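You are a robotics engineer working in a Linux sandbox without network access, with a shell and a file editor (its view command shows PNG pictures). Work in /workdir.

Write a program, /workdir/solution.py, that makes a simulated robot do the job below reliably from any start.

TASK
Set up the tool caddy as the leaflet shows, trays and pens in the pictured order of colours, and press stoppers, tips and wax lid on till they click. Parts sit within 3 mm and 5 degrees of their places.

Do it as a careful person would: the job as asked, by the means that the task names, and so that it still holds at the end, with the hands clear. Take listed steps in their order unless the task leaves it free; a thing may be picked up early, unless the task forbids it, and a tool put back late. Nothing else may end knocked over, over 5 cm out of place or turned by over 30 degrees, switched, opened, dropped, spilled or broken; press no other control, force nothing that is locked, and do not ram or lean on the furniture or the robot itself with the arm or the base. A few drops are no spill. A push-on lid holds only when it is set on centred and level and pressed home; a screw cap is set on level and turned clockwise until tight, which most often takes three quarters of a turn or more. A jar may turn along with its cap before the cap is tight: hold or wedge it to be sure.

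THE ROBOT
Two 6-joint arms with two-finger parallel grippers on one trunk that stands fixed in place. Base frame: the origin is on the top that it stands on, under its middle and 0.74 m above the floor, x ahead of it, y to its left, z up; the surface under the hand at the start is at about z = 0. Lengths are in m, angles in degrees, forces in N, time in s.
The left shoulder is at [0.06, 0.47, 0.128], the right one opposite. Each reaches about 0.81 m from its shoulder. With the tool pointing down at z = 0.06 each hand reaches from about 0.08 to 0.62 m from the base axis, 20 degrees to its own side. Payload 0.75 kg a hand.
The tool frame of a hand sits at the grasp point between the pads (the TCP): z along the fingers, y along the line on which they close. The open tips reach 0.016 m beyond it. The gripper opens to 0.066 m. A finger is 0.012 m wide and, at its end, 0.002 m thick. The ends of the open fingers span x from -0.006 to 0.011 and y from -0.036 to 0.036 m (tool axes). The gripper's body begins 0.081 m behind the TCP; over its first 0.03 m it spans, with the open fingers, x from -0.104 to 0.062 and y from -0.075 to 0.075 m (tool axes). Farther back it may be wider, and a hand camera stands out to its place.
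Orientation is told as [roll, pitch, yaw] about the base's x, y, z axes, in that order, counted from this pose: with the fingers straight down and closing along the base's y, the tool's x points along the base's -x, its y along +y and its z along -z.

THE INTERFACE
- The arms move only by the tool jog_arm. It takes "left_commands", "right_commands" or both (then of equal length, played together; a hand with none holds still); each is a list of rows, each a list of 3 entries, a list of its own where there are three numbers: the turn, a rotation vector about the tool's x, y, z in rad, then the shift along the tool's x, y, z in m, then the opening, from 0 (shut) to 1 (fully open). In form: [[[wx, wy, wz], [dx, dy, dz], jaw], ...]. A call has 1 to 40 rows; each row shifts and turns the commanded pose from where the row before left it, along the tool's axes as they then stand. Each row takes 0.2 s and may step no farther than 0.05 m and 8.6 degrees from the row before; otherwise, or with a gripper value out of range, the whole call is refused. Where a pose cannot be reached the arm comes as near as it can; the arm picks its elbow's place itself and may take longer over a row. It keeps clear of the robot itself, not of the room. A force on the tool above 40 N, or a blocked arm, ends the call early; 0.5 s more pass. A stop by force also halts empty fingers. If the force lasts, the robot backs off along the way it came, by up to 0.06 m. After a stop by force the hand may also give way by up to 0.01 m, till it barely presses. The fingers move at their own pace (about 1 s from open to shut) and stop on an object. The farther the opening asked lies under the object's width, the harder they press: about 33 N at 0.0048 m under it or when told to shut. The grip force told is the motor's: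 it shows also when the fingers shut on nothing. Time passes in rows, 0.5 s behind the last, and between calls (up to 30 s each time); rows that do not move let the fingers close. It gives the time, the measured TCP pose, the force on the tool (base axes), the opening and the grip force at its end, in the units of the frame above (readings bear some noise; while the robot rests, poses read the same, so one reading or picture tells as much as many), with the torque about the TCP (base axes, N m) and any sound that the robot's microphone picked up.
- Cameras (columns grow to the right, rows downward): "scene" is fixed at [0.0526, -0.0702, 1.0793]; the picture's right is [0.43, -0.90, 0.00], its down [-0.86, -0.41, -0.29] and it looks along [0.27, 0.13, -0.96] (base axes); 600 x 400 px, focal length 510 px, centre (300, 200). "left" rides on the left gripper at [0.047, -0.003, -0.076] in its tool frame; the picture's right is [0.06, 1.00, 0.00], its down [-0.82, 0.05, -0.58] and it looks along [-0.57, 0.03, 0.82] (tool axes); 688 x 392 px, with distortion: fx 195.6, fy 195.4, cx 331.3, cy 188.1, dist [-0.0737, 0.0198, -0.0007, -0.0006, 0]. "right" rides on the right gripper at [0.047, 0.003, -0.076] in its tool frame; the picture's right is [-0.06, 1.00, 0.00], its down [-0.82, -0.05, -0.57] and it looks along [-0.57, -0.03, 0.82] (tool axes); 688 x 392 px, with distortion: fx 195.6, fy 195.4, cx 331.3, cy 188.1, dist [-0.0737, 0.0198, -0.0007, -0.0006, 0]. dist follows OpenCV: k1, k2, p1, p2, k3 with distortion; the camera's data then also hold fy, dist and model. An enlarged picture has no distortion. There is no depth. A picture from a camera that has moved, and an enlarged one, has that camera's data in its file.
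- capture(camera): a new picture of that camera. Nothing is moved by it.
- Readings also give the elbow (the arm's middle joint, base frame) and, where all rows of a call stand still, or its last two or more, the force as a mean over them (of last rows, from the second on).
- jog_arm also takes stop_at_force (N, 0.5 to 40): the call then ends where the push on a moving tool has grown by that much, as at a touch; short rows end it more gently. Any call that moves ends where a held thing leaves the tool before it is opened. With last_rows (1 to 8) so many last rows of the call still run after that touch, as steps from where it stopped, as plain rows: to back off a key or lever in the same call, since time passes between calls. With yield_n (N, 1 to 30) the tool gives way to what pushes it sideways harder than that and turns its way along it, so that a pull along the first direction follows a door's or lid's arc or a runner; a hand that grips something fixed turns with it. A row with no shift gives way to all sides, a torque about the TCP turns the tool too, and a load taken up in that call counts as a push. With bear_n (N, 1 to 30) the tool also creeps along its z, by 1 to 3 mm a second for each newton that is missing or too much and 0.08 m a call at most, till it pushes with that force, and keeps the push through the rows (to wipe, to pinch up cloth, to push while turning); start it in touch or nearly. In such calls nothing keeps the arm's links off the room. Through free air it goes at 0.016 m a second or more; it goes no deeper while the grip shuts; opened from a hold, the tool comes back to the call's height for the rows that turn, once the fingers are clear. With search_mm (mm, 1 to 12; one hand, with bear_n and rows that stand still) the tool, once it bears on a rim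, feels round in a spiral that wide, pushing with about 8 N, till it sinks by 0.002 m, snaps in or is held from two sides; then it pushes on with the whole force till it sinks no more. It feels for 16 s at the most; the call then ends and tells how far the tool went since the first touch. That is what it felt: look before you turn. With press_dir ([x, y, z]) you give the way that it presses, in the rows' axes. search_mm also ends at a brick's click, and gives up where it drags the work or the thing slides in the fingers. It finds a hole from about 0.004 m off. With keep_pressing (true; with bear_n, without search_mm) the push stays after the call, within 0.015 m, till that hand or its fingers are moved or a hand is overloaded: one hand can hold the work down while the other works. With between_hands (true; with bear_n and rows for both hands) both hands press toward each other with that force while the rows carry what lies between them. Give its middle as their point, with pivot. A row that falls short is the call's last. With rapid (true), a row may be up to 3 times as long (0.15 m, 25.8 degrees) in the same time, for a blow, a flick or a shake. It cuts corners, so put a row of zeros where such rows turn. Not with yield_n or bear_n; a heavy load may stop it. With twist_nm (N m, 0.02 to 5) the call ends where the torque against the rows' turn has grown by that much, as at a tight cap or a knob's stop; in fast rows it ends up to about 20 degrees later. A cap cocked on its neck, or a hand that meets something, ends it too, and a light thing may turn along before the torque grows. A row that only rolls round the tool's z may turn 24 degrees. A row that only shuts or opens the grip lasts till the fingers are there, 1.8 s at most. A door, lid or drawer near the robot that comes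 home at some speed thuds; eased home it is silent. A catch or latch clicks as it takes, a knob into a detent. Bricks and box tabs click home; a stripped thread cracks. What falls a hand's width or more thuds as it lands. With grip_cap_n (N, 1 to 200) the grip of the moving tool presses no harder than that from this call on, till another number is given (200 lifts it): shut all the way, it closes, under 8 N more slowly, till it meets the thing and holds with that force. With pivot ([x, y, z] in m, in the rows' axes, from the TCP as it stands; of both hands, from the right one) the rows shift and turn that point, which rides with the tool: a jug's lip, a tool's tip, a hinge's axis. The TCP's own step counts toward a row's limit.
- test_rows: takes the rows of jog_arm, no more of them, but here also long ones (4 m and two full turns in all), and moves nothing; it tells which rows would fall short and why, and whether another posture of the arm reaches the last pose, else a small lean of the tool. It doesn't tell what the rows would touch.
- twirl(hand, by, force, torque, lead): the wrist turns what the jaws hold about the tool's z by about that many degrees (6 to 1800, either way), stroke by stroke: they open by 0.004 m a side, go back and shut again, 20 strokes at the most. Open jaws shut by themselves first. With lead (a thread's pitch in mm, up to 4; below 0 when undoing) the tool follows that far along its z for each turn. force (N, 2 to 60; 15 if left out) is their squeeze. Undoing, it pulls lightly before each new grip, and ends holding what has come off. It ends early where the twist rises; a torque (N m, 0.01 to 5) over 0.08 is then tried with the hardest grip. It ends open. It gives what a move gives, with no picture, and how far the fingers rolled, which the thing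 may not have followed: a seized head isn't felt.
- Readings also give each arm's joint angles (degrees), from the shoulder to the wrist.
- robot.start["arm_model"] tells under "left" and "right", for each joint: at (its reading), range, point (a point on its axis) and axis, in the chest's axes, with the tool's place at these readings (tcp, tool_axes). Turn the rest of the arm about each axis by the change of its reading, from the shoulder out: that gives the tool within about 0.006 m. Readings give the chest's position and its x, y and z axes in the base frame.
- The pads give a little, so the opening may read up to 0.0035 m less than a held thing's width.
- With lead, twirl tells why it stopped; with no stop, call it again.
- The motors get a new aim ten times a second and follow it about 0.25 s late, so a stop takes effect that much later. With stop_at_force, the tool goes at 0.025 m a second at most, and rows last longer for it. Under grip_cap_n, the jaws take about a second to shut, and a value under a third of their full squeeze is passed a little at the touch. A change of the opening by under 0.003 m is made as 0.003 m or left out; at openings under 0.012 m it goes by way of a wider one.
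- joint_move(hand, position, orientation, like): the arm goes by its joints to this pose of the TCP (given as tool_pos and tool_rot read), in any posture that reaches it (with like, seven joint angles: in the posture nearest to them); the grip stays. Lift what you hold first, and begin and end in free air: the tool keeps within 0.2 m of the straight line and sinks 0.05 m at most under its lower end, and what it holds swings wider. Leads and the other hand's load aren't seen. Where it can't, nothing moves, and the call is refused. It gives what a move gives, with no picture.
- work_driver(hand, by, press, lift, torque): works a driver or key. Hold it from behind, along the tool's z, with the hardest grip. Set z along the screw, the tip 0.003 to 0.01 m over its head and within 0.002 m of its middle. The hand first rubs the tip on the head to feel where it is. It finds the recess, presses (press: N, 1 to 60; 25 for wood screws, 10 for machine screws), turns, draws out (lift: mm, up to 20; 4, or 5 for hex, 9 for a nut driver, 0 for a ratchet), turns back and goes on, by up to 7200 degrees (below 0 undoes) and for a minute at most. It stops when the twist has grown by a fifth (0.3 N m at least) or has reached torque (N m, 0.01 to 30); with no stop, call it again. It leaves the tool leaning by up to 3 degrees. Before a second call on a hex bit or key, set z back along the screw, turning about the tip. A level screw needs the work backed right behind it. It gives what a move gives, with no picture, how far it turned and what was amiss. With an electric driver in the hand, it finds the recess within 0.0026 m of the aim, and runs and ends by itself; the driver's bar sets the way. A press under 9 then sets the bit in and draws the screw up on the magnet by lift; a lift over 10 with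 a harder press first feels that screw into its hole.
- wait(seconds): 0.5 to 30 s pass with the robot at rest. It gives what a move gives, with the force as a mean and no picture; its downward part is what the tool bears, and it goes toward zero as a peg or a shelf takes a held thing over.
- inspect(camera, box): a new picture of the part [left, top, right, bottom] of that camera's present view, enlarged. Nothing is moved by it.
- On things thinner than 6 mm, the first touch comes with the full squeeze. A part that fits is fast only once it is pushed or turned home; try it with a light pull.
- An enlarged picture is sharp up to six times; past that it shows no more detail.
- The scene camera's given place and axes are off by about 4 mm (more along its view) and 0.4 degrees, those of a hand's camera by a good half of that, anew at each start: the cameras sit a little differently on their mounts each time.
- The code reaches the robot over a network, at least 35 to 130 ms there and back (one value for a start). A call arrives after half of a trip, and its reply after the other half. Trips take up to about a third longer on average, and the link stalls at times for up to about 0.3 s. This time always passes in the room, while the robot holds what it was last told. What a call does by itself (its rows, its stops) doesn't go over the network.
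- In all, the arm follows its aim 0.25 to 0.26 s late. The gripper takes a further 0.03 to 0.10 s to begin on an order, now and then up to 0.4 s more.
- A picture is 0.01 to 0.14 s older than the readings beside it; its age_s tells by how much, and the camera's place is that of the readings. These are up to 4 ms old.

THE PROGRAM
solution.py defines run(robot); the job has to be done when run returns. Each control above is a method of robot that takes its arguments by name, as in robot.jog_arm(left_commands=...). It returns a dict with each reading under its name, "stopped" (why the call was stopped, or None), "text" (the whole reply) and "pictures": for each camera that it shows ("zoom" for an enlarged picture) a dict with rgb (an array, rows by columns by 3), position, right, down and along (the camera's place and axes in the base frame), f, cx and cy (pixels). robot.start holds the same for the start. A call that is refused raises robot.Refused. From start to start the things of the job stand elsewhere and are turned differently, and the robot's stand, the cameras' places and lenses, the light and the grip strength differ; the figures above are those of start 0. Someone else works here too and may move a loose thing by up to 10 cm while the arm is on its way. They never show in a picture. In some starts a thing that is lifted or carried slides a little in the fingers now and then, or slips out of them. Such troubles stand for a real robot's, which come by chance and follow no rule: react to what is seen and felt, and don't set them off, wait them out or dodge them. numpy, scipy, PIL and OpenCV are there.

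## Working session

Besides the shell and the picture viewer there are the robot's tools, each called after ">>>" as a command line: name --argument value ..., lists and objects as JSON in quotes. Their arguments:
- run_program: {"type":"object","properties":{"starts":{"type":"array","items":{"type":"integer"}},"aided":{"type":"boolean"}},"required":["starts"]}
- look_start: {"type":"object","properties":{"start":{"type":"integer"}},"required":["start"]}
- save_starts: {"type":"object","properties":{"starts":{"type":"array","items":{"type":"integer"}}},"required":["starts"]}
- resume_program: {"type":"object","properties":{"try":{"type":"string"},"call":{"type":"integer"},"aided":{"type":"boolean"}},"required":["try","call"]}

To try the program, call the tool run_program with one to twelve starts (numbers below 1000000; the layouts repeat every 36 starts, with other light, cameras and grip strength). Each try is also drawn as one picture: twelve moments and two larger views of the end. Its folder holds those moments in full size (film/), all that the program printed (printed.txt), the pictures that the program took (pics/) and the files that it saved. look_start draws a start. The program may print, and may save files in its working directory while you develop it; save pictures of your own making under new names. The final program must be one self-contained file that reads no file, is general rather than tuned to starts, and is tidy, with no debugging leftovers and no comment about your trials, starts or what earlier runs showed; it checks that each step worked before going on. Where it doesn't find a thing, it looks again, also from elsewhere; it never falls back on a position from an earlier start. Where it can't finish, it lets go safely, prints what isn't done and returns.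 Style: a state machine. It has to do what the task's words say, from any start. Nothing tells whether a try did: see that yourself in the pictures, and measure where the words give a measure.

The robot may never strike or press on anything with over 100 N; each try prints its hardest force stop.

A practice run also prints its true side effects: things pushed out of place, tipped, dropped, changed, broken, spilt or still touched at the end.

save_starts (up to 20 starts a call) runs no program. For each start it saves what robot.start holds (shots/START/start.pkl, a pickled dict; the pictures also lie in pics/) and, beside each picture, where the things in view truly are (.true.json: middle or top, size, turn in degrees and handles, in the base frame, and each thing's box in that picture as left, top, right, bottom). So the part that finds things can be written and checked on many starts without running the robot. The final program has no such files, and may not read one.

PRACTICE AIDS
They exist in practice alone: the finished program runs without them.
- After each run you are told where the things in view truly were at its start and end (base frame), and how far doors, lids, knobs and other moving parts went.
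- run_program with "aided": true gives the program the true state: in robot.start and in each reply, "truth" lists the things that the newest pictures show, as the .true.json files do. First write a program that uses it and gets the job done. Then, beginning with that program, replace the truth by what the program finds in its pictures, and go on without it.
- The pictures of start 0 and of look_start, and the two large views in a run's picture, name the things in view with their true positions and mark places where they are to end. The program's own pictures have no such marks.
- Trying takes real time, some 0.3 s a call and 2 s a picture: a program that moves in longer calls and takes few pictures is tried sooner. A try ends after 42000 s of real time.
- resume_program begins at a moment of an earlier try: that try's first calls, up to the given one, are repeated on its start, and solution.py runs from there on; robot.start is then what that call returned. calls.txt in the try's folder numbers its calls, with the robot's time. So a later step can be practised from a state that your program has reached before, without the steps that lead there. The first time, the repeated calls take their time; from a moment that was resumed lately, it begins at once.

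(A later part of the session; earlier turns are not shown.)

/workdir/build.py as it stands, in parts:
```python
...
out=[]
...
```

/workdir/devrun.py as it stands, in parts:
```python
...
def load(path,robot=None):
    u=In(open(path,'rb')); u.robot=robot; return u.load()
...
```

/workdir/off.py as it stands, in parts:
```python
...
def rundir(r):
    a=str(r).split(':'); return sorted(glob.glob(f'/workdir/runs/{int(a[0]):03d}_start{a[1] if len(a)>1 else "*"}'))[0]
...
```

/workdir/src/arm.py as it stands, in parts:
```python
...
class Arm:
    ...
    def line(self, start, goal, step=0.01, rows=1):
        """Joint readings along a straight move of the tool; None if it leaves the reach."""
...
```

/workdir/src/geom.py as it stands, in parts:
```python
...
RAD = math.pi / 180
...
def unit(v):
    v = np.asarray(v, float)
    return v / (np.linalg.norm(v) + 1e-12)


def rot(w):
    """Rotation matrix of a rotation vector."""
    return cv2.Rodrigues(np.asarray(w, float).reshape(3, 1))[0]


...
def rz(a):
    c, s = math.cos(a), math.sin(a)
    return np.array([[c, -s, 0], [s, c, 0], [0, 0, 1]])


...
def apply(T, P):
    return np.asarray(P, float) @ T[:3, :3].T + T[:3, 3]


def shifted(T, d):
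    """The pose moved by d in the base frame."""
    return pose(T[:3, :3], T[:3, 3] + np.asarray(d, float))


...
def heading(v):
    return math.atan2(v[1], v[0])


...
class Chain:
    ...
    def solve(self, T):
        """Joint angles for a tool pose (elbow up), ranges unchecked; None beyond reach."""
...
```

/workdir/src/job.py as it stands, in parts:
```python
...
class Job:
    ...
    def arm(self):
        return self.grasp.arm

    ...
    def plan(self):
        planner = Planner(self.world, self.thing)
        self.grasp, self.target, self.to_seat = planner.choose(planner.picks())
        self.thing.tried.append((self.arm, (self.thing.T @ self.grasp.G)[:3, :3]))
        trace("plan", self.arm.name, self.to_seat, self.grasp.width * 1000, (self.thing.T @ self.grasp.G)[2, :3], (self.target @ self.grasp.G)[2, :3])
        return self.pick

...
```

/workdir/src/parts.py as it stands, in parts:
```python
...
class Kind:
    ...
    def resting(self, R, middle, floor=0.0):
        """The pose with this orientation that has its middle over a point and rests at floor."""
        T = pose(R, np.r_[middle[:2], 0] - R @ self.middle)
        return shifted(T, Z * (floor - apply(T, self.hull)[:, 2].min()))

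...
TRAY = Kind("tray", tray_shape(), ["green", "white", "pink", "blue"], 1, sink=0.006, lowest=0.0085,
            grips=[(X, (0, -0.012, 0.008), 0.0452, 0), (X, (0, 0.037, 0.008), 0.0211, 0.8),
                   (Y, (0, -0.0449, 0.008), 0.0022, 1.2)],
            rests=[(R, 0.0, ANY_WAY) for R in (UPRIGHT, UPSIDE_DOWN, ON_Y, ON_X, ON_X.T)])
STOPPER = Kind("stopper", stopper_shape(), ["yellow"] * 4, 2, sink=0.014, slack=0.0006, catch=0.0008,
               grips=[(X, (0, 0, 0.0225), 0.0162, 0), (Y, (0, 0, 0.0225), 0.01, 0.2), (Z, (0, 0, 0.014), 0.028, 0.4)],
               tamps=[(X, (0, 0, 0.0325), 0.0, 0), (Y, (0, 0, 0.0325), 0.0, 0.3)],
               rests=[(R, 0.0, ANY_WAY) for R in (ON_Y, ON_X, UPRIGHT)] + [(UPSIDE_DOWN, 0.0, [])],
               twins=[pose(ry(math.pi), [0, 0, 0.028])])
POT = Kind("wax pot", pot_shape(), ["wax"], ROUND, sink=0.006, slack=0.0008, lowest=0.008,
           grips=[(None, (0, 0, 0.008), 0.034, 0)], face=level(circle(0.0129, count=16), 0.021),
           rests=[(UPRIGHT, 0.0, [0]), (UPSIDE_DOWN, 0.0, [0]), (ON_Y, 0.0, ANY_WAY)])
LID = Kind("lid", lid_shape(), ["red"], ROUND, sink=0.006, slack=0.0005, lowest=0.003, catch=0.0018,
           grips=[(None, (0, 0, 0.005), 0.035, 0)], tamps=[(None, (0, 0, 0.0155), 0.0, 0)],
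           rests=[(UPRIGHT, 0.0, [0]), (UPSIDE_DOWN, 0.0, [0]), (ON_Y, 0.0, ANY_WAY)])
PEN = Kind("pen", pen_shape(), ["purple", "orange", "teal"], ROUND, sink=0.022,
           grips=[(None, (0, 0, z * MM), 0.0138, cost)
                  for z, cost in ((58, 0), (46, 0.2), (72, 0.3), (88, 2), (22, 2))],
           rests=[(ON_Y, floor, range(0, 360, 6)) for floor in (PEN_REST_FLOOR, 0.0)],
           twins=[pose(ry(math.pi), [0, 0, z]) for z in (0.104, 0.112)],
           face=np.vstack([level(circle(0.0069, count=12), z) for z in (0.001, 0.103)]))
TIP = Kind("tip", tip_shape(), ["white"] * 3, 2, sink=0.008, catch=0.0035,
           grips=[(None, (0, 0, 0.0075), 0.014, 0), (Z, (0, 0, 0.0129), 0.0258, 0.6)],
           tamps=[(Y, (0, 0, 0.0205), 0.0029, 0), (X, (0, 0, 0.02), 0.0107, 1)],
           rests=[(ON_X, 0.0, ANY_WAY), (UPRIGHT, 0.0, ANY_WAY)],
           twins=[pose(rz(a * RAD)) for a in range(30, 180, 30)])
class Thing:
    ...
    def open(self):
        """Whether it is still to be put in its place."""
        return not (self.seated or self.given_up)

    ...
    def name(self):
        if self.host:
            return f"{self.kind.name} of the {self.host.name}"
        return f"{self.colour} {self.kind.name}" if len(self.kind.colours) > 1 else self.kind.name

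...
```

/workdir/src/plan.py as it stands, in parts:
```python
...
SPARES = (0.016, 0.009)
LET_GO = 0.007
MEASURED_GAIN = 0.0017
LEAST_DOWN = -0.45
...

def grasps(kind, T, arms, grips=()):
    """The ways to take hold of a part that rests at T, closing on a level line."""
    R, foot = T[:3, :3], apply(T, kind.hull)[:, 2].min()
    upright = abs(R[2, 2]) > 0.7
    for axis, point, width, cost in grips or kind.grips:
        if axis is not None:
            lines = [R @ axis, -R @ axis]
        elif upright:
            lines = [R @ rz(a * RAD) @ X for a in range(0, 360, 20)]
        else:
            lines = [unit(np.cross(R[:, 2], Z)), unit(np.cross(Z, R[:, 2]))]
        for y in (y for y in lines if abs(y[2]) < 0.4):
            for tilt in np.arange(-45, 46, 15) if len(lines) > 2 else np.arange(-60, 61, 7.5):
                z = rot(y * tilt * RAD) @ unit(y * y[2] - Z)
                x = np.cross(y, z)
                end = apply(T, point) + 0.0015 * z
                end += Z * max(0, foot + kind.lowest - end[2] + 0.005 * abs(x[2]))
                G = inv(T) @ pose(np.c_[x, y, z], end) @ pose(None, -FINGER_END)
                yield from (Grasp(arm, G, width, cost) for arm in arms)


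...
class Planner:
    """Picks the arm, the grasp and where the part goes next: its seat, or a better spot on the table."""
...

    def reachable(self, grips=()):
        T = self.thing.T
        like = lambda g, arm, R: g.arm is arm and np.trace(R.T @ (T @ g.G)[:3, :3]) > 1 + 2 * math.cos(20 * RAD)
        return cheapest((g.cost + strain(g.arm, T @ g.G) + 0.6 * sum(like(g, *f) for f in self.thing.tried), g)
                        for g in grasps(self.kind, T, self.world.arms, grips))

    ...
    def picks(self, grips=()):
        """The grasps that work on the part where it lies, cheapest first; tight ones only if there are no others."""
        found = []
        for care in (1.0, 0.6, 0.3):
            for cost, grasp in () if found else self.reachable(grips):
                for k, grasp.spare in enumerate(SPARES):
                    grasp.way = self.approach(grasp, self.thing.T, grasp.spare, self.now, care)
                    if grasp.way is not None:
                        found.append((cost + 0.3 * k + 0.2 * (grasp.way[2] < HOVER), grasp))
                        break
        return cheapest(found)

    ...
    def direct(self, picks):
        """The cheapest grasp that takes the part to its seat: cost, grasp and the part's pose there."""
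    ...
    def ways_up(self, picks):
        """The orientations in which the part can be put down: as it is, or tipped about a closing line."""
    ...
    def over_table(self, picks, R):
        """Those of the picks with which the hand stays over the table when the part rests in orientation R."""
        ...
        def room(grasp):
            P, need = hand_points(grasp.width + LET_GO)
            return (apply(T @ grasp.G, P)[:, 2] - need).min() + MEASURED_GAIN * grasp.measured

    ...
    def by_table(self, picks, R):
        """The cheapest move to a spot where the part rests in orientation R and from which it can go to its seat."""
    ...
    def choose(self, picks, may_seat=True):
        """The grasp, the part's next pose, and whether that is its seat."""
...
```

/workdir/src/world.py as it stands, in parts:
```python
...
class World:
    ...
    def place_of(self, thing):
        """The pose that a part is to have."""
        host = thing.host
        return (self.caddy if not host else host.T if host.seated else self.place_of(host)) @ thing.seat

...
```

View /workdir/v/a.png

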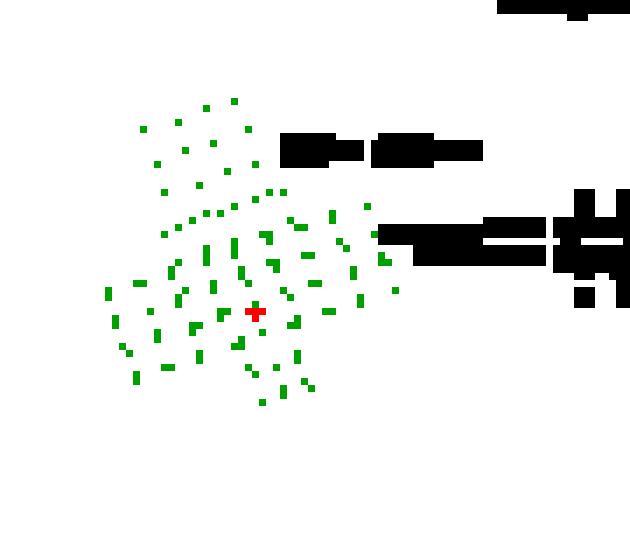

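```bash
cd /workdir && cat e1.py | head -12; cat devrun.py; sed -n '/^class Kind/,/^class Thing/p' src/parts.py | head -150
```

```text
def sub(path, old, new):
    s = open(path).read(); assert s.count(old) == 1, (path, old, s.count(old)); open(path, 'w').write(s.replace(old, new))
F, P, L = 'src/fit.py', 'src/parts.py', 'src/look.py'
sub(L, "def slid_pen(angles, change=np.eye(4)):", "def slid_pen(angles, least, change=np.eye(4)):")
sub(L, "if f.score > 0.8)", "if f.score > least)")
sub(L, "shifts = square_grid(0.01, 0.0005) @ tool[:3, [0, 2]].T", "shifts = lattice((0.011, 0.001, 0.011), 0.0005) @ tool[:3, :3].T")
sub(L, '''            searches = [(0.92, 0.03, slid_pen(range(-8, 9))), (0.86, 0.07, slid_pen(range(-70, 71))),
                        (0.84, 0.08, slid_pen(range(-8, 9), kind.twins[0]))]
''', '''            searches = [(0.9, 0.03, slid_pen(range(-8, 9), 0.75)), (0.86, 0.07, slid_pen(range(-70, 71, 2), 0.86)),
                        (0.82, 0.08, slid_pen(range(-8, 9), 0.86, kind.twins[0]))]
''')
sub(F, '''def square_grid(radius, step):
"""dev harness: traces, checkpoints and resuming"""
import sys,os,pickle,glob,time,traceback,json
sys.path.insert(0,'/workdir/src')
import cv2; cv2.setNumThreads(1)
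import tracing, job as J, parts
from job import *
np.set_printoptions(precision=2,suppress=True,linewidth=200)
class Proxy:
    def __init__(s,robot): s.r=robot; s.Refused=robot.Refused; s.start=robot.start; s.n=0; s.t=robot.start.get('t',0); s.last=robot.start
    def __getattr__(s,name):
        f=getattr(s.r,name)
        def call(**k):
            if name=='jog_arm' and DROP.get('job') is not None:
                r=inject(s,f,k)
                if r is not None: return r
            s.n+=1; r=f(**k)
            if 't' in r and 'left_tool_pos' in r: s.t=r['t']; s.last=r; s.moved=s.n
            if r.get('truth'): tracing.ON['truth']=r['truth']
            return r
        return call
DROP={}
def inject(s,f,k):
    job=DROP['job']; arm=job.arm; rows=k.get(arm.name+'_commands')
    if not rows or not arm.thing or len(rows)<3: return None
    n=max(1,int(len(rows)*DROP['rng'].uniform(0.15,0.95))); T=arm.tool()
    at=[]
    for w,d,_ in rows: T=nudged(T,np.r_[d,w]); at.append(apply(T@arm.hold,arm.thing.kind.middle))
    over=lambda p:distances(np.array([[p[0],p[1],0.01]]),job.world.caddy_blocks())[0]<0.03+arm.thing.kind.half.max()
    if not DROP.get('anywhere'):
        while n>0 and over(at[n-1]): n-=1
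    DROP['job']=None
    if n==0: return None
    key=arm.name+'_commands'; f(**{key:rows[:n]}); f(**{key:[[[0,0,0],[0,0,0],min(1,(arm.width+0.014)/0.066)]]}); r=dict(f(**{key:[[[0,0,0],[0,0,0],rows[0][2]]]})); s.n+=3; s.t=r['t']
    tracing.log('    INJECTED drop of',arm.thing.name,'at',(at[n-1]*1000).round(),'row',n,'of',len(rows)); DROP['done'].add(arm.thing.name)
    r['stopped']='injected slip'; return r
NAMED={k:v for k,v in vars(parts).items() if isinstance(v,Kind)}
class Out(pickle.Pickler):
    def persistent_id(s,o):
        if isinstance(o,Proxy): return 'robot'
        if isinstance(o,Kind): return [k for k,v in NAMED.items() if v is o][0]
class In(pickle.Unpickler):
    robot=None
    def persistent_load(s,i): return s.robot if i=='robot' else NAMED[i]
def save(job,state,p):
    os.makedirs('states',exist_ok=True)
    for v in job.views or []: v.cache={}
    job.world.hands={}
    for a in job.arms: a.reply={k:v for k,v in a.reply.items() if k!='pictures'}
    Out(open(f'states/{p.n:04d}_{state.__name__}.pkl','wb')).dump((job,state.__name__,p.n,tracing.ON['n']))
def load(path,robot=None):
    u=In(open(path,'rb')); u.robot=robot; return u.load()
def run(robot):
    tracing.ON['print']=True; p=Proxy(robot); t0=time.time(); conf=json.load(open('/workdir/conf.json'))
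    if conf.get('resume') and robot.start.get('t',1)>0:
        job,name,p.n,tracing.ON['n']=load(conf['resume'],p); state=getattr(job,conf.get('state') or name)
        if conf.get("exec"): exec(conf["exec"],dict(globals(),job=job,p=p))
    else: job=Job(p); state=job.start
    if conf.get('weak'):
        whole=J.Job.drive_home; full=J.PUSHES
        def weak(self,forces):
            return whole(self,forces if self.thing.seated or self.tries>0 else tuple(f for f in full if f<=conf['weak']))
        J.Job.drive_home=weak
    while state:
        save(job,state,p)
        tracing.log(f'[{p.n} t={p.t:.0f} cpu={time.process_time():.0f}] {state.__name__} {job.thing.name if job.thing and state.__name__ in ("locate","insert","check") else ""}')
        if conf.get('stop') and eval(conf['stop']): break
        if conf.get('drop'):
            DROP.setdefault('rng',np.random.default_rng(int(abs(robot.start['left_wrist_force'][1]*1000+robot.start['pictures']['scene']['position'][0]*1e5)))); DROP.setdefault('done',set()); DROP['anywhere']=conf.get('anywhere')
            DROP['job']=job if state.__name__=='carry' and job.thing.name not in DROP['done'] and DROP['rng'].random()<conf['drop'] else None
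        try: state=state()
        except Exception as why:
            tracing.log('    SETBACK',job.thing and job.thing.name,why,'at',' < '.join(f'{f.name}:{f.lineno}' for f in traceback.extract_tb(why.__traceback__)[:0:-1]),f'call {p.n}')
            Out(open(f'states/{p.n:04d}_setback.pk','wb')).dump((job,'setback',p.n,tracing.ON['n']))
            if not isinstance(why,(Setback,robot.Refused)): tracing.log(traceback.format_exc()); break
            state=job.setback(why)
            if conf.get('halt') and eval(conf['halt']): break
    job.report()
class Kind:
    """A sort of thing.

    turns: how many of its turns about z look alike; sink: how far it goes into its seat;
    slack: how far off it may be aimed; lowest: the least height of the fingers over its foot;
    catch: how far before its seat it clicks, if it does;
    grips: (closing axis, point, width, cost), where no axis means any across z;
    tamps: grips from which the fingers' ends come down on it after TAMP_GAP;
    rests: (orientation, floor, headings to try), the usual one first;
    twins: poses that look much like its own; face: the points whose outline has its colour.
    """

    def __init__(self, name, shape, colours, turns, sink=0.0, slack=0.001, lowest=0.002, catch=0.0,
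                 grips=(), tamps=(), rests=(), twins=(), face=None):
        self.name, self.shape, self.colours, self.turns = name, shape, colours, turns
        self.sink, self.slack, self.lowest, self.catch = sink, slack, lowest, catch
        self.grips, self.tamps, self.rests, self.twins = grips, tamps, rests, twins
        self.group = [(shape, np.eye(4))]
        low, high = shape.vertices.min(0), shape.vertices.max(0)
        self.middle, self.half = (low + high) / 2, (high - low) / 2
        self.corners, self.long = box_points(low, high, 1.0), self.half.max() > 0.03
        self.hull = np.unique(shape.vertices, axis=0)
        self.face = self.hull if face is None else face
        self.skin = np.vstack([self.hull[::1 + len(self.hull) // 60],
                               box_points(low * 0.7, high * [0.7, 0.7, 1], 0.012)])

    def resting(self, R, middle, floor=0.0):
        """The pose with this orientation that has its middle over a point and rests at floor."""
        T = pose(R, np.r_[middle[:2], 0] - R @ self.middle)
        return shifted(T, Z * (floor - apply(T, self.hull)[:, 2].min()))

    def alike(self, T):
        """The poses that can't be told from T."""
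        return [T @ pose(rz(2 * math.pi * k / self.turns)) for k in range(self.turns)]

    def nearest(self, T, other):
        return min(self.alike(T), key=lambda A: -np.trace(A[:3, :3].T @ other[:3, :3]))

    def levelled(self, R):
        """The nearest orientation in which it stays when it is put down."""
        ups = [T[:3, :3] @ rest[2] for T in self.alike(np.eye(4)) for rest, _, _ in self.rests]
        if any(axis is None for axis, *_ in self.grips):
            ups.append(unit(R[2] * [1, 1, 0]))
        up = R @ max(ups, key=lambda up: up @ R[2])
        return rot(unit(np.cross(up, Z)) * math.acos(min(1.0, up[2]))) @ R

    def stands(self, R):
        return self.levelled(R)[2] @ R[2] > 0.95


def box_points(low, high, spacing):
    """Points over the surface of a box, its corners included."""
    axes = [np.linspace(a, b, math.ceil((b - a) / spacing) + 1) for a, b in zip(low, high)]
    grid = np.stack(np.meshgrid(*axes), -1).reshape(-1, 3)
    return grid[(np.isclose(grid, low) | np.isclose(grid, high)).any(1)]


CADDY = Kind("caddy", caddy_shape(), ["wood"], 1)
TRAY = Kind("tray", tray_shape(), ["green", "white", "pink", "blue"], 1, sink=0.006, lowest=0.0085,
            grips=[(X, (0, -0.012, 0.008), 0.0452, 0), (X, (0, 0.037, 0.008), 0.0211, 0.8),
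                   (Y, (0, -0.0449, 0.008), 0.0022, 1.2)],
            rests=[(R, 0.0, ANY_WAY) for R in (UPRIGHT, UPSIDE_DOWN, ON_Y, ON_X, ON_X.T)])
STOPPER = Kind("stopper", stopper_shape(), ["yellow"] * 4, 2, sink=0.014, slack=0.0006, catch=0.0008,
               grips=[(X, (0, 0, 0.0225), 0.0162, 0), (Y, (0, 0, 0.0225), 0.01, 0.2), (Z, (0, 0, 0.014), 0.028, 0.4)],
               tamps=[(X, (0, 0, 0.0325), 0.0, 0), (Y, (0, 0, 0.0325), 0.0, 0.3)],
               rests=[(R, 0.0, ANY_WAY) for R in (ON_Y, ON_X, UPRIGHT)] + [(UPSIDE_DOWN, 0.0, [])],
               twins=[pose(ry(math.pi), [0, 0, 0.028])])
POT = Kind("wax pot", pot_shape(), ["wax"], ROUND, sink=0.006, slack=0.0008, lowest=0.008,
           grips=[(None, (0, 0, 0.008), 0.034, 0)], face=level(circle(0.0129, count=16), 0.021),
           rests=[(UPRIGHT, 0.0, [0]), (UPSIDE_DOWN, 0.0, [0]), (ON_Y, 0.0, ANY_WAY)])
LID = Kind("lid", lid_shape(), ["red"], ROUND, sink=0.006, slack=0.0005, lowest=0.003, catch=0.0018,
           grips=[(None, (0, 0, 0.005), 0.035, 0)], tamps=[(None, (0, 0, 0.0155), 0.0, 0)],
           rests=[(UPRIGHT, 0.0, [0]), (UPSIDE_DOWN, 0.0, [0]), (ON_Y, 0.0, ANY_WAY)])
PEN = Kind("pen", pen_shape(), ["purple", "orange", "teal"], ROUND, sink=0.022,
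           grips=[(None, (0, 0, z * MM), 0.0138, cost)
                  for z, cost in ((58, 0), (46, 0.2), (72, 0.3), (88, 2), (22, 2))],
           rests=[(ON_Y, floor, range(0, 360, 6)) for floor in (PEN_REST_FLOOR, 0.0)],
           twins=[pose(ry(math.pi), [0, 0, z]) for z in (0.104, 0.112)],
           face=np.vstack([level(circle(0.0069, count=12), z) for z in (0.001, 0.103)]))
TIP = Kind("tip", tip_shape(), ["white"] * 3, 2, sink=0.008, catch=0.0035,
           grips=[(None, (0, 0, 0.0075), 0.014, 0), (Z, (0, 0, 0.0129), 0.0258, 0.6)],
           tamps=[(Y, (0, 0, 0.0205), 0.0029, 0), (X, (0, 0, 0.02), 0.0107, 1)],
           rests=[(ON_X, 0.0, ANY_WAY), (UPRIGHT, 0.0, ANY_WAY)],
           twins=[pose(rz(a * RAD)) for a in range(30, 180, 30)])


class Thing:
```

```bash
cd /workdir && cat > e1.py <<'E'
def sub(path, old, new):
    s = open(path).read(); assert s.count(old) == 1, (path, old, s.count(old)); open(path, 'w').write(s.replace(old, new))
P = 'src/plan.py'
sub(P, '''def grasps(kind, T, arms, grips=()):
    """The ways to take hold of a part that rests at T, closing on a level line."""
''', '''def grasps(kind, T, arms, grips=(), leans=(0,)):
    """The ways to take hold of a part that rests at T: closing on a level line, or leaning round a lying cylinder."""
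''')
sub(P, '''        if axis is not None:
            lines = [R @ axis, -R @ axis]
        elif upright:
            lines = [R @ rz(a * RAD) @ X for a in range(0, 360, 20)]
        else:
            lines = [unit(np.cross(R[:, 2], Z)), unit(np.cross(Z, R[:, 2]))]
        for y in (y for y in lines if abs(y[2]) < 0.4):
            for tilt in np.arange(-45, 46, 15) if len(lines) > 2 else np.arange(-60, 61, 7.5):
''', '''        if axis is not None:
            lines = [R @ axis, -R @ axis]
        elif upright:
            lines = [R @ rz(a * RAD) @ X for a in range(0, 360, 20)]
        else:
            lines = [rot(R[:, 2] * lean * RAD) @ unit(np.cross(R[:, 2], up)) for up in (Z, -Z) for lean in leans]
        for y in (y for y in lines if abs(y[2]) < 0.4):
            for tilt in np.arange(-45, 46, 15) if axis is None and upright else np.arange(-60, 61, 7.5):
''')
sub(P, "def reachable(self, grips=()):", "def reachable(self, grips=(), leans=(0,)):")
sub(P, "for g in grasps(self.kind, T, self.world.arms, grips))", "for g in grasps(self.kind, T, self.world.arms, grips, leans))")
sub(P, '''        """The grasps that work on the part where it lies, cheapest first; tight ones only if there are no others."""
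        found = []
        for care in (1.0, 0.6, 0.3):
            for cost, grasp in () if found else self.reachable(grips):
''', '''        """The grasps that work on the part where it lies, cheapest first; leaning or tight ones as a last resort."""
        found = []
        for care, leans in itertools.product((1.0, 0.6, 0.3), LEANS):
            for cost, grasp in () if found else self.reachable(grips, leans):
''')
sub(P, "LET_GO = 0.007\n", "LEANS = ((0,), (-10, 10))\nLET_GO = 0.007\n")
E
python e1.py && cat > t74.py <<'E'
from off import *
import plan as PL
job=pickle.load(open('/workdir/j74.pkl','rb')); w=job.world
for t in w.things:
    t.kind={k.name:k for k in (TRAY,STOPPER,POT,LID,PEN,TIP)}[t.kind.name]
    if t.kind not in (PEN,TIP): t.T=w.place_of(t); t.seated=True
t=[t for t in w.things if t.kind is TIP][0]; T0=shifted(t.T,0.0007*Z); t.T=T0
P=Planner(w,t)
for c,g in P.picks():
    T=t.T@g.G; print(round(c,2),g.spare,'z',T[:3,2].round(2),'y',T[:3,1].round(2),'room',round(1000*w.room(g.arm,g.arm.solve(T),P.now[g.arm],g.width+g.spare),1))
for L in (((0,),),PL.LEANS):
    PL.LEANS=L; rng=np.random.default_rng(0); out=[]
    for k in range(60):
        T=T0.copy(); T[:3,:3]=rz(rng.uniform(0,6.28))@T0[:3,:3]; T=TIP.resting(T[:3,:3],apply(T0,TIP.middle)+np.r_[rng.uniform(-0.025,0.025,2),0]); t.T=T
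        P=Planner(w,t); picks=P.picks()
        try: res='ts'[P.choose(picks)[2]]
        except Setback as e: res='X'
        out.append(res)
    print(L,''.join(out),out.count('X'))
E
time python t74.py
```

```text
0.05 0.016 z [-0.07 -0.21 -0.98] y [-0.32  0.93 -0.17] room 1.8
0.1 0.016 z [-0.19 -0.24 -0.95] y [-0.32  0.93 -0.17] room 1.2
((0,),) tttttttttttXtttttXtXtttttttttXtttttttttttXttttXtttXttttttXtt 8
((0,), (-10, 10)) tttttttttttttttttttXtttttttttttttttttttttttttttttttttttttttt 1
real	1m57.871s
user	1m57.410s
sys	0m0.511s
```

```bash
cd /workdir && python - <<'E'
s=open('devrun.py').read()
s=s.replace("    if conf.get('weak'):\n","    if conf.get('leans'):\n        import plan; plan.LEANS=conf['leans']\n    if conf.get('weak'):\n",1)
open('devrun.py','w').write(s)
E
echo '{"leans":[[-10,10],[0]]}' > conf.json && cp stub.py solution.py && cat stub.py
```

```text
import sys; sys.path.insert(0,'/workdir')
from devrun import run
```

>>> run_program --starts '[6464,6724,6761,6798]'

```text
start 6464: the program ran to its end; ended at 1213 s after 720 calls; force stops 0; side effects: none; picture: runs/076_start6464/film.png
truly, at the start (base frame, m): tool caddy middle [0.33, -0.02, 0.017], turned -90.0 degrees; spouted tray middle [0.072, 0.117, 0.009], turned 35.0 degrees; spouted tray middle [0.184, 0.071, 0.009], turned 149.0 degrees; spouted tray middle [0.377, 0.395, 0.009], turned -36.0 degrees; spouted tray middle [0.277, 0.231, 0.009], turned 107.0 degrees; resin pen middle [0.213, -0.346, 0.019], turned -107.0 degrees; resin pen middle [0.242, -0.252, 0.019], turned -107.0 degrees; resin pen middle [0.227, -0.3, 0.019], turned -107.0 degrees; wax pot middle [0.109, -0.092, 0.011], turned 74.0 degrees; spout stopper middle [0.474, -0.024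, 0.005], turned 82.0 degrees; spout stopper middle [0.467, 0.35, 0.005], turned -56.0 degrees; spout stopper middle [0.409, 0.201, 0.005], turned -73.0 degrees; spout stopper middle [0.173, 0.248, 0.005], turned 124.0 degrees; placer tip middle [0.187, -0.093, 0.007], turned -176.0 degrees; placer tip middle [0.419, -0.332, 0.007], turned 162.0 degrees; placer tip middle [0.246, -0.477, 0.007], turned 19.0 degrees
truly, at the end (base frame, m): tool caddy middle [0.33, -0.02, 0.017], turned -90.0 degrees; spouted tray middle [0.305, 0.076, 0.021], turned -90.0 degrees; spouted tray middle [0.304, 0.012, 0.021], turned -90.0 degrees; spouted tray middle [0.304, -0.051, 0.021], turned -90.0 degrees; spouted tray middle [0.304, -0.115, 0.021], turned -90.0 degrees; resin pen middle [0.388, 0.076, 0.068], turned -144.0 degrees; resin pen middle [0.388, 0.017, 0.068], turned -129.0 degrees; resin pen middle [0.388, -0.043, 0.068], turned 67.0 degrees; wax pot middle [0.388, -0.115, 0.023], turned 120.0 degrees; spout stopper middle [0.342, 0.076, 0.029], turned 90.0 degrees; spout stopper middle [0.341, -0.115, 0.029], turned -90.0 degrees; spout stopper middle [0.341, 0.012, 0.029], turned 90.0 degrees; spout stopper middle [0.341, -0.051, 0.029], turned 90.0 degrees; placer tip middle [0.388, 0.017, 0.129], turned -90.0 degrees; placer tip middle [0.388, -0.044, 0.13], turned -88.0 degrees; placer tip middle [0.388, 0.076, 0.129], turned 90.0 degrees
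The caddy is set up.

start 6724: the program ran to its end; ended at 1503 s after 934 calls; force stops 0; side effects: none; picture: runs/076_start6724/film.png
truly, at the start (base frame, m): tool caddy middle [0.271, -0.004, 0.017], turned -90.0 degrees; spouted tray middle [0.323, 0.267, 0.009], turned 21.0 degrees; spouted tray middle [0.407, 0.093, 0.009], turned 176.0 degrees; spouted tray middle [0.365, 0.45, 0.009], turned 114.0 degrees; spouted tray middle [0.478, 0.286, 0.009], turned 34.0 degrees; resin pen middle [0.232, -0.362, 0.019], turned -84.0 degrees; resin pen middle [0.222, -0.264, 0.019], turned -84.0 degrees; resin pen middle [0.227, -0.314, 0.019], turned -84.0 degrees; wax pot middle [0.414, -0.112, 0.011], turned 116.0 degrees; spout stopper middle [0.423, -0.049, 0.005], turned -61.0 degrees; spout stopper middle [0.036, 0.135, 0.005], turned -176.0 degrees; spout stopper middle [0.116, 0.256, 0.005], turned 41.0 degrees; spout stopper middle [0.306, 0.167, 0.005], turned -42.0 degrees; placer tip middle [0.373, -0.184, 0.007], turned -23.0 degrees; placer tip middle [0.388, -0.286, 0.007], turned 69.0 degrees; placer tip middle [0.362, -0.408, 0.007], turned 157.0 degrees
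truly, at the end (base frame, m): tool caddy middle [0.271, -0.004, 0.017], turned -90.0 degrees; spouted tray middle [0.245, 0.092, 0.021], turned -90.0 degrees; spouted tray middle [0.245, 0.028, 0.021], turned -90.0 degrees; spouted tray middle [0.246, -0.035, 0.021], turned -90.0 degrees; spouted tray middle [0.246, -0.1, 0.021], turned -90.0 degrees; resin pen middle [0.329, 0.093, 0.068], turned 121.0 degrees; resin pen middle [0.329, 0.033, 0.068], turned 105.0 degrees; resin pen middle [0.329, -0.027, 0.068], turned 55.0 degrees; wax pot middle [0.329, -0.099, 0.023], turned 64.0 degrees; spout stopper middle [0.283, -0.035, 0.029], turned 90.0 degrees; spout stopper middle [0.282, 0.092, 0.029], turned 90.0 degrees; spout stopper middle [0.283, -0.1, 0.029], turned 90.0 degrees; spout stopper middle [0.282, 0.028, 0.029], turned 90.0 degrees; placer tip middle [0.328, 0.093, 0.129], turned -89.0 degrees; placer tip middle [0.329, -0.027, 0.129], turned 91.0 degrees; placer tip middle [0.329, 0.033, 0.129], turned 91.0 degrees
tip of the orange pen: moving it doesn't bring it nearer to its place
tip of the orange pen: moving it doesn't bring it nearer to its place
tip of the orange pen: moving it doesn't bring it nearer to its place
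tip of the teal pen: moving it doesn't bring it nearer to its place
tip of the teal pen: moving it doesn't bring it nearer to its place
tip of the orange pen: moving it doesn't bring it nearer to its place
tip of the orange pen: moving it doesn't bring it nearer to its place
The caddy is set up.

start 6761: the program ran to its end; ended at 1031 s after 629 calls; force stops 0; side effects: none; picture: runs/076_start6761/film.png
truly, at the start (base frame, m): tool caddy middle [0.311, 0.01, 0.017], turned 178.0 degrees; spouted tray middle [0.539, 0.277, 0.009], turned 60.0 degrees; spouted tray middle [0.411, 0.163, 0.009], turned -73.0 degrees; spouted tray middle [0.296, 0.377, 0.009], turned 11.0 degrees; spouted tray middle [0.245, 0.208, 0.009], turned -176.0 degrees; resin pen middle [0.27, -0.316, 0.019], turned -94.0 degrees; resin pen middle [0.276, -0.218, 0.019], turned -94.0 degrees; resin pen middle [0.273, -0.268, 0.019], turned -94.0 degrees; wax pot middle [0.194, -0.157, 0.011], turned -26.0 degrees; spout stopper middle [0.182, 0.197, 0.005], turned 58.0 degrees; spout stopper middle [0.39, 0.36, 0.005], turned 52.0 degrees; spout stopper middle [0.211, 0.379, 0.005], turned 154.0 degrees; spout stopper middle [0.302, 0.167, 0.005], turned -168.0 degrees; placer tip middle [0.49, -0.071, 0.007], turned -55.0 degrees; placer tip middle [0.485, -0.21, 0.007], turned -84.0 degrees; placer tip middle [0.201, -0.38, 0.007], turned -156.0 degrees
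truly, at the end (base frame, m): tool caddy middle [0.311, 0.01, 0.017], turned 178.0 degrees; spouted tray middle [0.409, 0.031, 0.021], turned 178.0 degrees; spouted tray middle [0.345, 0.035, 0.021], turned 178.0 degrees; spouted tray middle [0.28, 0.037, 0.021], turned 178.0 degrees; spouted tray middle [0.217, 0.04, 0.021], turned 178.0 degrees; resin pen middle [0.406, -0.052, 0.068], turned -159.0 degrees; resin pen middle [0.345, -0.049, 0.068], turned 96.0 degrees; resin pen middle [0.285, -0.047, 0.068], turned 52.0 degrees; wax pot middle [0.214, -0.044, 0.023], turned -15.0 degrees; spout stopper middle [0.279, 0.0, 0.029], turned -2.0 degrees; spout stopper middle [0.343, -0.002, 0.029], turned -2.0 degrees; spout stopper middle [0.216, 0.003, 0.029], turned -2.0 degrees; spout stopper middle [0.407, -0.006, 0.029], turned -2.0 degrees; placer tip middle [0.346, -0.049, 0.129], turned 177.0 degrees; placer tip middle [0.406, -0.052, 0.129], turned -1.0 degrees; placer tip middle [0.285, -0.047, 0.129], turned -4.0 degrees
The caddy is set up.

start 6798: the program ran to its end; ended at 1355 s after 776 calls; force stops 0; side effects: none; picture: runs/076_start6798/film.png
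truly, at the start (base frame, m): tool caddy middle [0.374, -0.029, 0.017], turned 96.0 degrees; spouted tray middle [0.558, 0.321, 0.009], turned 24.0 degrees; spouted tray middle [0.291, 0.22, 0.009], turned 72.0 degrees; spouted tray middle [0.232, 0.329, 0.009], turned -86.0 degrees; spouted tray middle [0.155, 0.093, 0.009], turned 27.0 degrees; resin pen middle [0.277, -0.389, 0.019], turned -99.0 degrees; resin pen middle [0.293, -0.293, 0.019], turned -99.0 degrees; resin pen middle [0.285, -0.342, 0.019], turned -99.0 degrees; wax pot middle [0.192, -0.104, 0.011], turned -60.0 degrees; spout stopper middle [0.23, 0.061, 0.005], turned 134.0 degrees; spout stopper middle [0.401, 0.388, 0.005], turned -102.0 degrees; spout stopper middle [0.207, 0.216, 0.005], turned -43.0 degrees; spout stopper middle [0.277, 0.397, 0.005], turned -105.0 degrees; placer tip middle [0.236, 0.006, 0.007], turned -46.0 degrees; placer tip middle [0.119, -0.257, 0.007], turned 177.0 degrees; placer tip middle [0.574, -0.289, 0.007], turned -93.0 degrees
truly, at the end (base frame, m): tool caddy middle [0.374, -0.028, 0.017], turned 96.0 degrees; spouted tray middle [0.41, -0.121, 0.021], turned 96.0 degrees; spouted tray middle [0.403, -0.058, 0.021], turned 95.0 degrees; spouted tray middle [0.397, 0.005, 0.021], turned 96.0 degrees; spouted tray middle [0.391, 0.069, 0.021], turned 96.0 degrees; resin pen middle [0.326, -0.13, 0.068], turned 74.0 degrees; resin pen middle [0.32, -0.07, 0.068], turned 89.0 degrees; resin pen middle [0.314, -0.01, 0.068], turned 107.0 degrees; wax pot middle [0.306, 0.061, 0.023], turned -172.0 degrees; spout stopper middle [0.373, -0.125, 0.029], turned 95.0 degrees; spout stopper middle [0.354, 0.066, 0.029], turned 95.0 degrees; spout stopper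 middle [0.361, 0.002, 0.029], turned 95.0 degrees; spout stopper middle [0.366, -0.061, 0.029], turned 96.0 degrees; placer tip middle [0.314, -0.01, 0.129], turned 96.0 degrees; placer tip middle [0.326, -0.13, 0.129], turned -85.0 degrees; placer tip middle [0.32, -0.07, 0.129], turned 95.0 degrees
green tray: it has moved
The caddy is set up.
```

```bash
cd /workdir && for s in 6464 6724 6761 6798; do echo == $s; grep -A8 "\] pick" runs/076_start$s/trace.txt | grep -E "fit .*held (tip|.*pen)" | awk '{ $1="";$2="";print}' | sed 's/tip of the //' | head -14 | cut -c1-90; done; cat > t75.py <<'E'
from off import *
import plan as PL
for f in sorted(glob.glob(rundir('76:6724')+'/states/*_plan.pkl')):
    job=load(f)[0]; t=job.thing
    if t.kind is TIP and t.moves>=1:
        out=[]
        for L in (((-10,10),(0,)),((0,),(-10,10))):
            PL.LEANS=L; P=Planner(job.world,t); out.append(P.choose(P.picks())[2])
        print(os.path.basename(f),t.name,t.moves,'to seat forced/normal',out,flush=True)
E
python t75.py
```

```text
== 6464
== 6724
== 6761
== 6798
0507_plan.pkl tip of the purple pen 1 to seat forced/normal [False, False]
0522_plan.pkl tip of the purple pen 2 to seat forced/normal [True, False]
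0542_plan.pkl tip of the purple pen 3 to seat forced/normal [False, False]
0559_plan.pkl tip of the purple pen 4 to seat forced/normal [True, True]
0621_plan.pkl tip of the orange pen 1 to seat forced/normal [False, True]
0637_plan.pkl tip of the orange pen 2 to seat forced/normal [False, False]
0654_plan.pkl tip of the orange pen 3 to seat forced/normal [False, False]
0669_plan.pkl tip of the orange pen 4 to seat forced/normal [False, False]
0688_plan.pkl tip of the orange pen 5 to seat forced/normal [False, False]
0705_plan.pkl tip of the orange pen 6 to seat forced/normal [False, False]
0735_plan.pkl tip of the teal pen 1 to seat forced/normal [False, False]
0750_plan.pkl tip of the teal pen 2 to seat forced/normal [False, False]
0765_plan.pkl tip of the teal pen 3 to seat forced/normal [False, False]
0785_plan.pkl tip of the teal pen 4 to seat forced/normal [False, False]
0800_plan.pkl tip of the teal pen 5 to seat forced/normal [False, False]
0815_plan.pkl tip of the teal pen 6 to seat forced/normal [True, True]
0845_plan.pkl tip of the orange pen 7 to seat forced/normal [False, False]
0866_plan.pkl tip of the orange pen 8 to seat forced/normal [False, False]
0884_plan.pkl tip of the orange pen 9 to seat forced/normal [True, False]
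```

```bash
cd /workdir && for d in runs/*_start*; do n=${d##*start}; if [ $((n % 36)) -eq 28 ]; then echo $d $(wc -l < $d/calls.txt) $(cat $d/printed.txt 2>/dev/null | tail -2| cut -c1-100); fi; done; grep -n "" runs/076_start6724/trace.txt | sed -n '/\[621 /,/\[669 /p' | cut -c1-170 | head -70; cat > t75.py <<'E'
from off import *
import plan as PL
for f in sorted(glob.glob(rundir('76:6724')+'/states/*_plan.pkl')):
    job=load(f)[0]; t=job.thing
    if t.kind is TIP:
        out=[]
        for L in (((-10,10),(0,)),((0,),(-10,10))):
            PL.LEANS=L; P=Planner(job.world,t); picks=P.picks(); out+=[P.direct(picks)[0],P.by_table(picks,P.ways_up(picks)[0])[0]]
        tg=job.target
        print(os.path.basename(f),t.name[11:17],t.moves,(t.middle*1000).round(),round(heading(t.T[:3,2])/RAD),t.T[2,:3].round(2),'| aimed',(apply(tg,TIP.middle)*1000).round(),round(heading(tg[:3,2])/RAD),tg[2,:3].round(2),np.array(out).round(2),flush=True)
E
python t75.py
```

```text
runs/032_start28 573 stopper of the blue tray: it has moved The caddy is set up.
runs/052_start2620 612 The caddy is set up.
runs/065_start4060 614 The caddy is set up.
runs/072_start5392 628 The caddy is set up.
runs/076_start6724 934 tip of the orange pen: moving it doesn't bring it nearer to its place The caddy is set up.
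658:[621 t=997 cpu=89] plan 
659:    . plan right False 14.00 [0.0 -0.2 -1.0] [0.0 -0.2 -1.0]
660:[621 t=997 cpu=90] pick 
661:    . fit 180_lying-tip-of-the-orange-pen 0.87 [0.3 0.3 -0.5][-0.1 -0.8 -0.2]
662:    . settle [-1.8 1.1 -0.9]
663:    . settle [-0.5 0.2 0.3]
664:    . width 13.00 31.30
665:    . fit 181_held-tip-of-the-orange-pen 0.78 [-0.3 0.1 -0.5][-0.2 -1.6 -0.3]
666:[629 t=1011 cpu=90] set_down 
667:    . fit 182_held-tip-of-the-orange-pen 0.83 [0.0 0.1 0.2][-0.8 -0.3 0.1]
668:    . settle [0.4 -1.0 0.9]
669:[635 t=1025 cpu=91] choose 
670:[635 t=1025 cpu=91] locate tip of the orange pen
671:    . examine tip of the orange pen 183 2.09/0.17 2.07/0.18 1.90/0.23
672:    . fit 183_examine-tip-of-the-orange-pen 0.89 [1.4 0.1 0.0][-0.7 13.5 0.2]
673:[637 t=1026 cpu=92] plan 
674:    . plan right False 14.00 [0.0 0.2 -1.0] [-0.0 0.2 -1.0]
675:[637 t=1026 cpu=94] pick 
676:    . fit 184_lying-tip-of-the-orange-pen 0.86 [-0.2 -0.0 -0.4][-0.0 -0.3 -0.1]
677:    . settle [-1.1 -0.5 -0.5]
678:    . settle [-1.0 0.1 -1.2]
679:    . settle [0.7 0.1 0.6]
680:    . width 13.00 31.10
681:    . fit 185_held-tip-of-the-orange-pen 0.81 [0.2 -0.1 -0.5][-0.3 0.5 0.0]
682:[646 t=1039 cpu=94] set_down 
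683:    . fit 186_held-tip-of-the-orange-pen 0.83 [-0.1 0.1 -0.1][0.4 -0.4 -0.2]
684:    . settle [-0.2 -0.2 1.0]
685:[652 t=1053 cpu=95] choose 
686:[652 t=1053 cpu=95] locate tip of the orange pen
687:    . examine tip of the orange pen 187 2.00/0.18 1.89/0.04 1.87/0.19
688:    . fit 187_examine-tip-of-the-orange-pen 0.87 [0.4 0.2 -0.4][-0.6 -0.8 -0.2]
689:[654 t=1054 cpu=96] plan 
690:    . plan right False 14.00 [0.0 -0.2 -1.0] [-0.0 -0.2 -1.0]
691:[654 t=1054 cpu=98] pick 
692:    . fit 188_lying-tip-of-the-orange-pen 0.87 [0.1 -0.0 -0.2][0.2 -0.4 0.1]
693:    . settle [0.6 0.7 0.4]
694:    . width 13.00 31.40
695:    . fit 189_held-tip-of-the-orange-pen 0.85 [-0.1 -0.0 -0.2][-1.9 2.5 0.6]
696:[661 t=1065 cpu=99] set_down 
697:    . fit 190_held-tip-of-the-orange-pen 0.83 [-0.1 -0.0 -0.1][1.5 0.6 0.0]
698:    . settle [-0.5 1.4 0.8]
699:[667 t=1074 cpu=99] choose 
700:[667 t=1074 cpu=99] locate tip of the orange pen
701:    . examine tip of the orange pen 191 2.09/0.17 1.21/0.10 1.90/0.18
702:    . fit 191_examine-tip-of-the-orange-pen 0.89 [0.0 -0.2 -0.1][0.7 -0.3 -0.2]
703:[669 t=1075 cpu=100] plan 
0492_plan.pkl purple 0 [ 372. -185.    7.] -23 [-1.    0.01 -0.  ] | aimed [330. -28.  25.] -67 [0. 0. 1.] [ inf 2.15 1.28 2.1 ]
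0507_plan.pkl purple 1 [ 368. -196.    7.] -60 [-0.99  0.13  0.01] | aimed [ 369. -195.    7.] -60 [-1.    0.01 -0.  ] [inf inf inf inf]
0522_plan.pkl purple 2 [ 337. -268.    7.] -24 [-0.99  0.13  0.  ] | aimed [ 337. -268.    7.] -24 [-0.99  0.13  0.  ] [1.69  inf  inf  inf]
0542_plan.pkl purple 3 [ 295. -195.    7.] 165 [-0.9  -0.44  0.01] | aimed [ 295. -195.    7.] 165 [-0.97 -0.24  0.  ] [inf inf inf inf]
0559_plan.pkl purple 4 [126. 239.  13.] -95 [0.01 0.   1.  ] | aimed [125. 239.  13.] -180 [ 0. -0.  1.] [0.   0.84 0.   0.84]
0603_plan.pkl orange 0 [ 360. -410.    7.] 156 [-1.    0.02  0.  ] | aimed [331.  90. 129.] -48 [0.02 0.02 1.  ] [ inf 2.22 1.22 2.16]
0621_plan.pkl orange 1 [ 387. -394.    7.] -18 [-1.    0.04 -0.  ] | aimed [ 387. -393.    7.] -18 [-1.    0.02  0.  ] [ inf 2.24 1.27 2.18]
0637_plan.pkl orange 2 [ 373. -350.    7.] 94 [-0.96  0.27  0.  ] | aimed [ 371. -349.    7.] 94 [-1.    0.04 -0.  ] [inf inf inf inf]
0654_plan.pkl orange 3 [ 301. -205.    7.] -40 [-0.96  0.26  0.02] | aimed [ 302. -204.    7.] -40 [-0.96  0.27  0.  ] [inf inf inf inf]
0669_plan.pkl orange 4 [ 334. -212.    7.] 11 [-0.96  0.27  0.01] | aimed [ 334. -213.    7.] 11 [-0.96  0.26  0.  ] [inf inf inf inf]
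0688_plan.pkl orange 5 [ 301. -201.    7.] -16 [-0.96  0.27  0.01] | aimed [ 300. -201.    7.] -15 [-0.96  0.27  0.  ] [inf inf inf inf]
0705_plan.pkl orange 6 [ 334. -225.    7.] -50 [-1.    0.07  0.02] | aimed [ 333. -225.    7.] -50 [-0.96  0.27  0.  ] [ inf 5.17  inf 5.11]
0720_plan.pkl teal p 0 [ 387. -288.    7.] 68 [-1.    0.01 -0.  ] | aimed [ 302. -203.    7.] 167 [-1.    0.07  0.  ] [ inf 2.14 1.23 2.08]
0735_plan.pkl teal p 1 [ 387. -297.    7.] -53 [-0.96  0.26  0.02] | aimed [ 387. -296.    7.] -54 [-1.    0.01 -0.  ] [inf inf inf inf]
0750_plan.pkl teal p 2 [ 314. -269.    7.] -35 [-0.92  0.38  0.01] | aimed [ 315. -269.    7.] -35 [-0.96  0.26  0.  ] [inf inf inf inf]
0765_plan.pkl teal p 3 [ 239. -185.    8.] -108 [-0.86  0.51  0.02] | aimed [ 239. -186.    7.] -108 [-0.92  0.38  0.  ] [inf inf inf inf]
0785_plan.pkl teal p 4 [ 325. -258.    7.] 78 [-0.1   1.    0.01] | aimed [ 321. -257.    7.] 79 [-0.86  0.51  0.  ] [inf inf inf inf]
0800_plan.pkl teal p 5 [ 236. -193.    8.] -122 [-0.89  0.46  0.  ] | aimed [ 231. -192.    7.] -123 [-0.1  1.   0. ] [inf inf inf inf]
0815_plan.pkl teal p 6 [ 185. -186.   13.] 42 [0.01 0.02 1.  ] | aimed [ 184. -185.   13.] 42 [-0. -0.  1.] [0.   0.82 0.   0.83]
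0845_plan.pkl orange 7 [ 301. -209.    7.] 166 [-0.79 -0.62 -0.01] | aimed [329. -29. 128.] -160 [ 0.   -0.01  1.  ] [inf inf inf inf]
0866_plan.pkl orange 8 [ 319. -247.    7.] -15 [ 0.7   0.71 -0.01] | aimed [ 321. -245.    7.] -14 [-0.79 -0.62 -0.  ] [inf inf inf inf]
0884_plan.pkl orange 9 [ 354. -287.    8.] -169 [ 0.24  0.97 -0.01] | aimed [ 355. -282.    7.] -168 [ 0.7   0.71 -0.  ] [1.4 inf inf inf]
```

```bash
cd /workdir && cat > t75.py <<'E'
from off import *
import plan as PL
for f in sorted(glob.glob(rundir('76:6724')+'/states/*_plan.pkl')):
    job=load(f)[0]; t=job.thing
    if t.kind is TIP and t.moves and abs(t.T[2,2])<.5:
        out=[]
        for L in (((-10,10),(0,)),((0,),(-10,10))):
            PL.LEANS=L; P=Planner(job.world,t); picks=P.picks(); ws=P.ways_up(picks)
            out+=[[(round(R[2,2],1).item(),len(P.over_table(picks,R)),round(float(P.by_table(picks,R)[0]),1)) for R in ws]]
        print(os.path.basename(f)[:4],(t.middle*1000).round(),round(heading(t.T[:3,2])/RAD),t.T[2,:2].round(2),*out,flush=True)
E
python t75.py
```

```text
0507 [ 368. -196.    7.] -60 [-0.99  0.13] [(0.0, 44, inf), (1.0, 0, inf), (0.0, 0, inf), (0.0, 1, inf)] [(0.0, 41, inf), (1.0, 4, 2.2), (0.0, 0, inf), (0.0, 1, inf)]
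0522 [ 337. -268.    7.] -24 [-0.99  0.13] [(0.0, 62, inf), (1.0, 0, inf), (0.0, 2, inf), (0.0, 4, inf)] [(0.0, 52, inf), (1.0, 4, 2.2), (0.0, 2, inf), (0.0, 4, inf)]
0542 [ 295. -195.    7.] 165 [-0.9  -0.44] [(0.0, 56, inf), (1.0, 2, 2.7), (0.0, 0, inf), (0.0, 2, inf)] [(0.0, 47, inf), (1.0, 4, 2.3), (0.0, 0, inf), (0.0, 2, inf)]
0621 [ 387. -394.    7.] -18 [-1.    0.04] [(-0.0, 61, 2.2), (1.0, 0, inf), (-0.0, 1, 4.0), (-0.0, 4, 4.0)] [(-0.0, 51, 2.2), (1.0, 4, 2.3), (-0.0, 1, 4.0), (-0.0, 4, 4.0)]
0637 [ 373. -350.    7.] 94 [-0.96  0.27] [(0.0, 62, inf), (1.0, 0, inf), (0.0, 4, inf), (0.0, 2, inf)] [(0.0, 54, inf), (1.0, 4, 2.3), (0.0, 4, inf), (0.0, 2, inf)]
0654 [ 301. -205.    7.] -40 [-0.96  0.26] [(0.0, 37, inf), (1.0, 0, inf), (0.0, 1, inf), (0.0, 0, inf)] [(0.0, 33, inf), (1.0, 3, 2.2), (0.0, 1, inf), (0.0, 0, inf)]
0669 [ 334. -212.    7.] 11 [-0.96  0.27] [(0.0, 56, inf), (1.0, 0, inf), (0.0, 4, inf), (0.0, 0, inf)] [(0.0, 45, inf), (1.0, 1, 2.3), (0.0, 4, inf), (0.0, 0, inf)]
0688 [ 301. -201.    7.] -16 [-0.96  0.27] [(0.0, 47, inf), (1.0, 0, inf), (0.0, 2, inf), (0.0, 0, inf)] [(0.0, 46, inf), (1.0, 3, 2.3), (0.0, 2, inf), (0.0, 0, inf)]
0705 [ 334. -225.    7.] -50 [-1.    0.07] [(0.0, 44, 5.2), (1.0, 0, inf), (0.0, 0, inf), (0.0, 0, inf)] [(0.0, 32, 5.1), (1.0, 3, 2.2), (0.0, 0, inf), (0.0, 0, inf)]
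0735 [ 387. -297.    7.] -53 [-0.96  0.26] [(0.0, 35, inf), (1.0, 0, inf), (0.0, 0, inf), (0.0, 0, inf)] [(0.0, 33, inf), (1.0, 4, 2.0), (0.0, 0, inf), (0.0, 0, inf)]
0750 [ 314. -269.    7.] -35 [-0.92  0.38] [(0.0, 52, inf), (1.0, 0, inf), (0.0, 2, inf), (0.0, 0, inf)] [(0.0, 41, inf), (1.0, 4, 2.1), (0.0, 2, inf), (0.0, 0, inf)]
0765 [ 239. -185.    8.] -108 [-0.86  0.51] [(0.0, 49, inf), (1.0, 0, inf), (0.0, 1, inf), (0.0, 2, inf)] [(0.0, 38, inf), (1.0, 2, 2.6), (0.0, 1, inf), (0.0, 2, inf)]
0785 [ 325. -258.    7.] 78 [-0.1  1. ] [(0.0, 61, inf), (1.0, 0, inf), (0.0, 4, inf), (0.0, 2, inf)] [(0.0, 50, inf), (1.0, 2, 2.1), (0.0, 4, inf), (0.0, 2, inf)]
0800 [ 236. -193.    8.] -122 [-0.89  0.46] [(0.0, 52, inf), (1.0, 2, 3.1), (0.0, 0, inf), (0.0, 2, inf)] [(0.0, 29, inf), (1.0, 0, inf), (0.0, 0, inf), (0.0, 2, inf)]
0845 [ 301. -209.    7.] 166 [-0.79 -0.62] [(-0.0, 53, inf), (1.0, 0, inf), (-0.0, 0, inf), (-0.0, 0, inf)] [(-0.0, 42, inf), (1.0, 1, 2.3), (-0.0, 0, inf), (-0.0, 0, inf)]
0866 [ 319. -247.    7.] -15 [0.7  0.71] [(-0.0, 51, inf), (1.0, 0, inf), (-0.0, 2, inf), (-0.0, 1, inf)] [(-0.0, 49, inf), (1.0, 4, 2.2), (-0.0, 2, inf), (-0.0, 1, inf)]
0884 [ 354. -287.    8.] -169 [0.24 0.97] [(-0.0, 52, inf), (1.0, 2, 2.7), (-0.0, 2, inf), (-0.0, 4, inf)] [(-0.0, 47, inf), (1.0, 2, 2.6), (-0.0, 2, inf), (-0.0, 4, inf)]
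```

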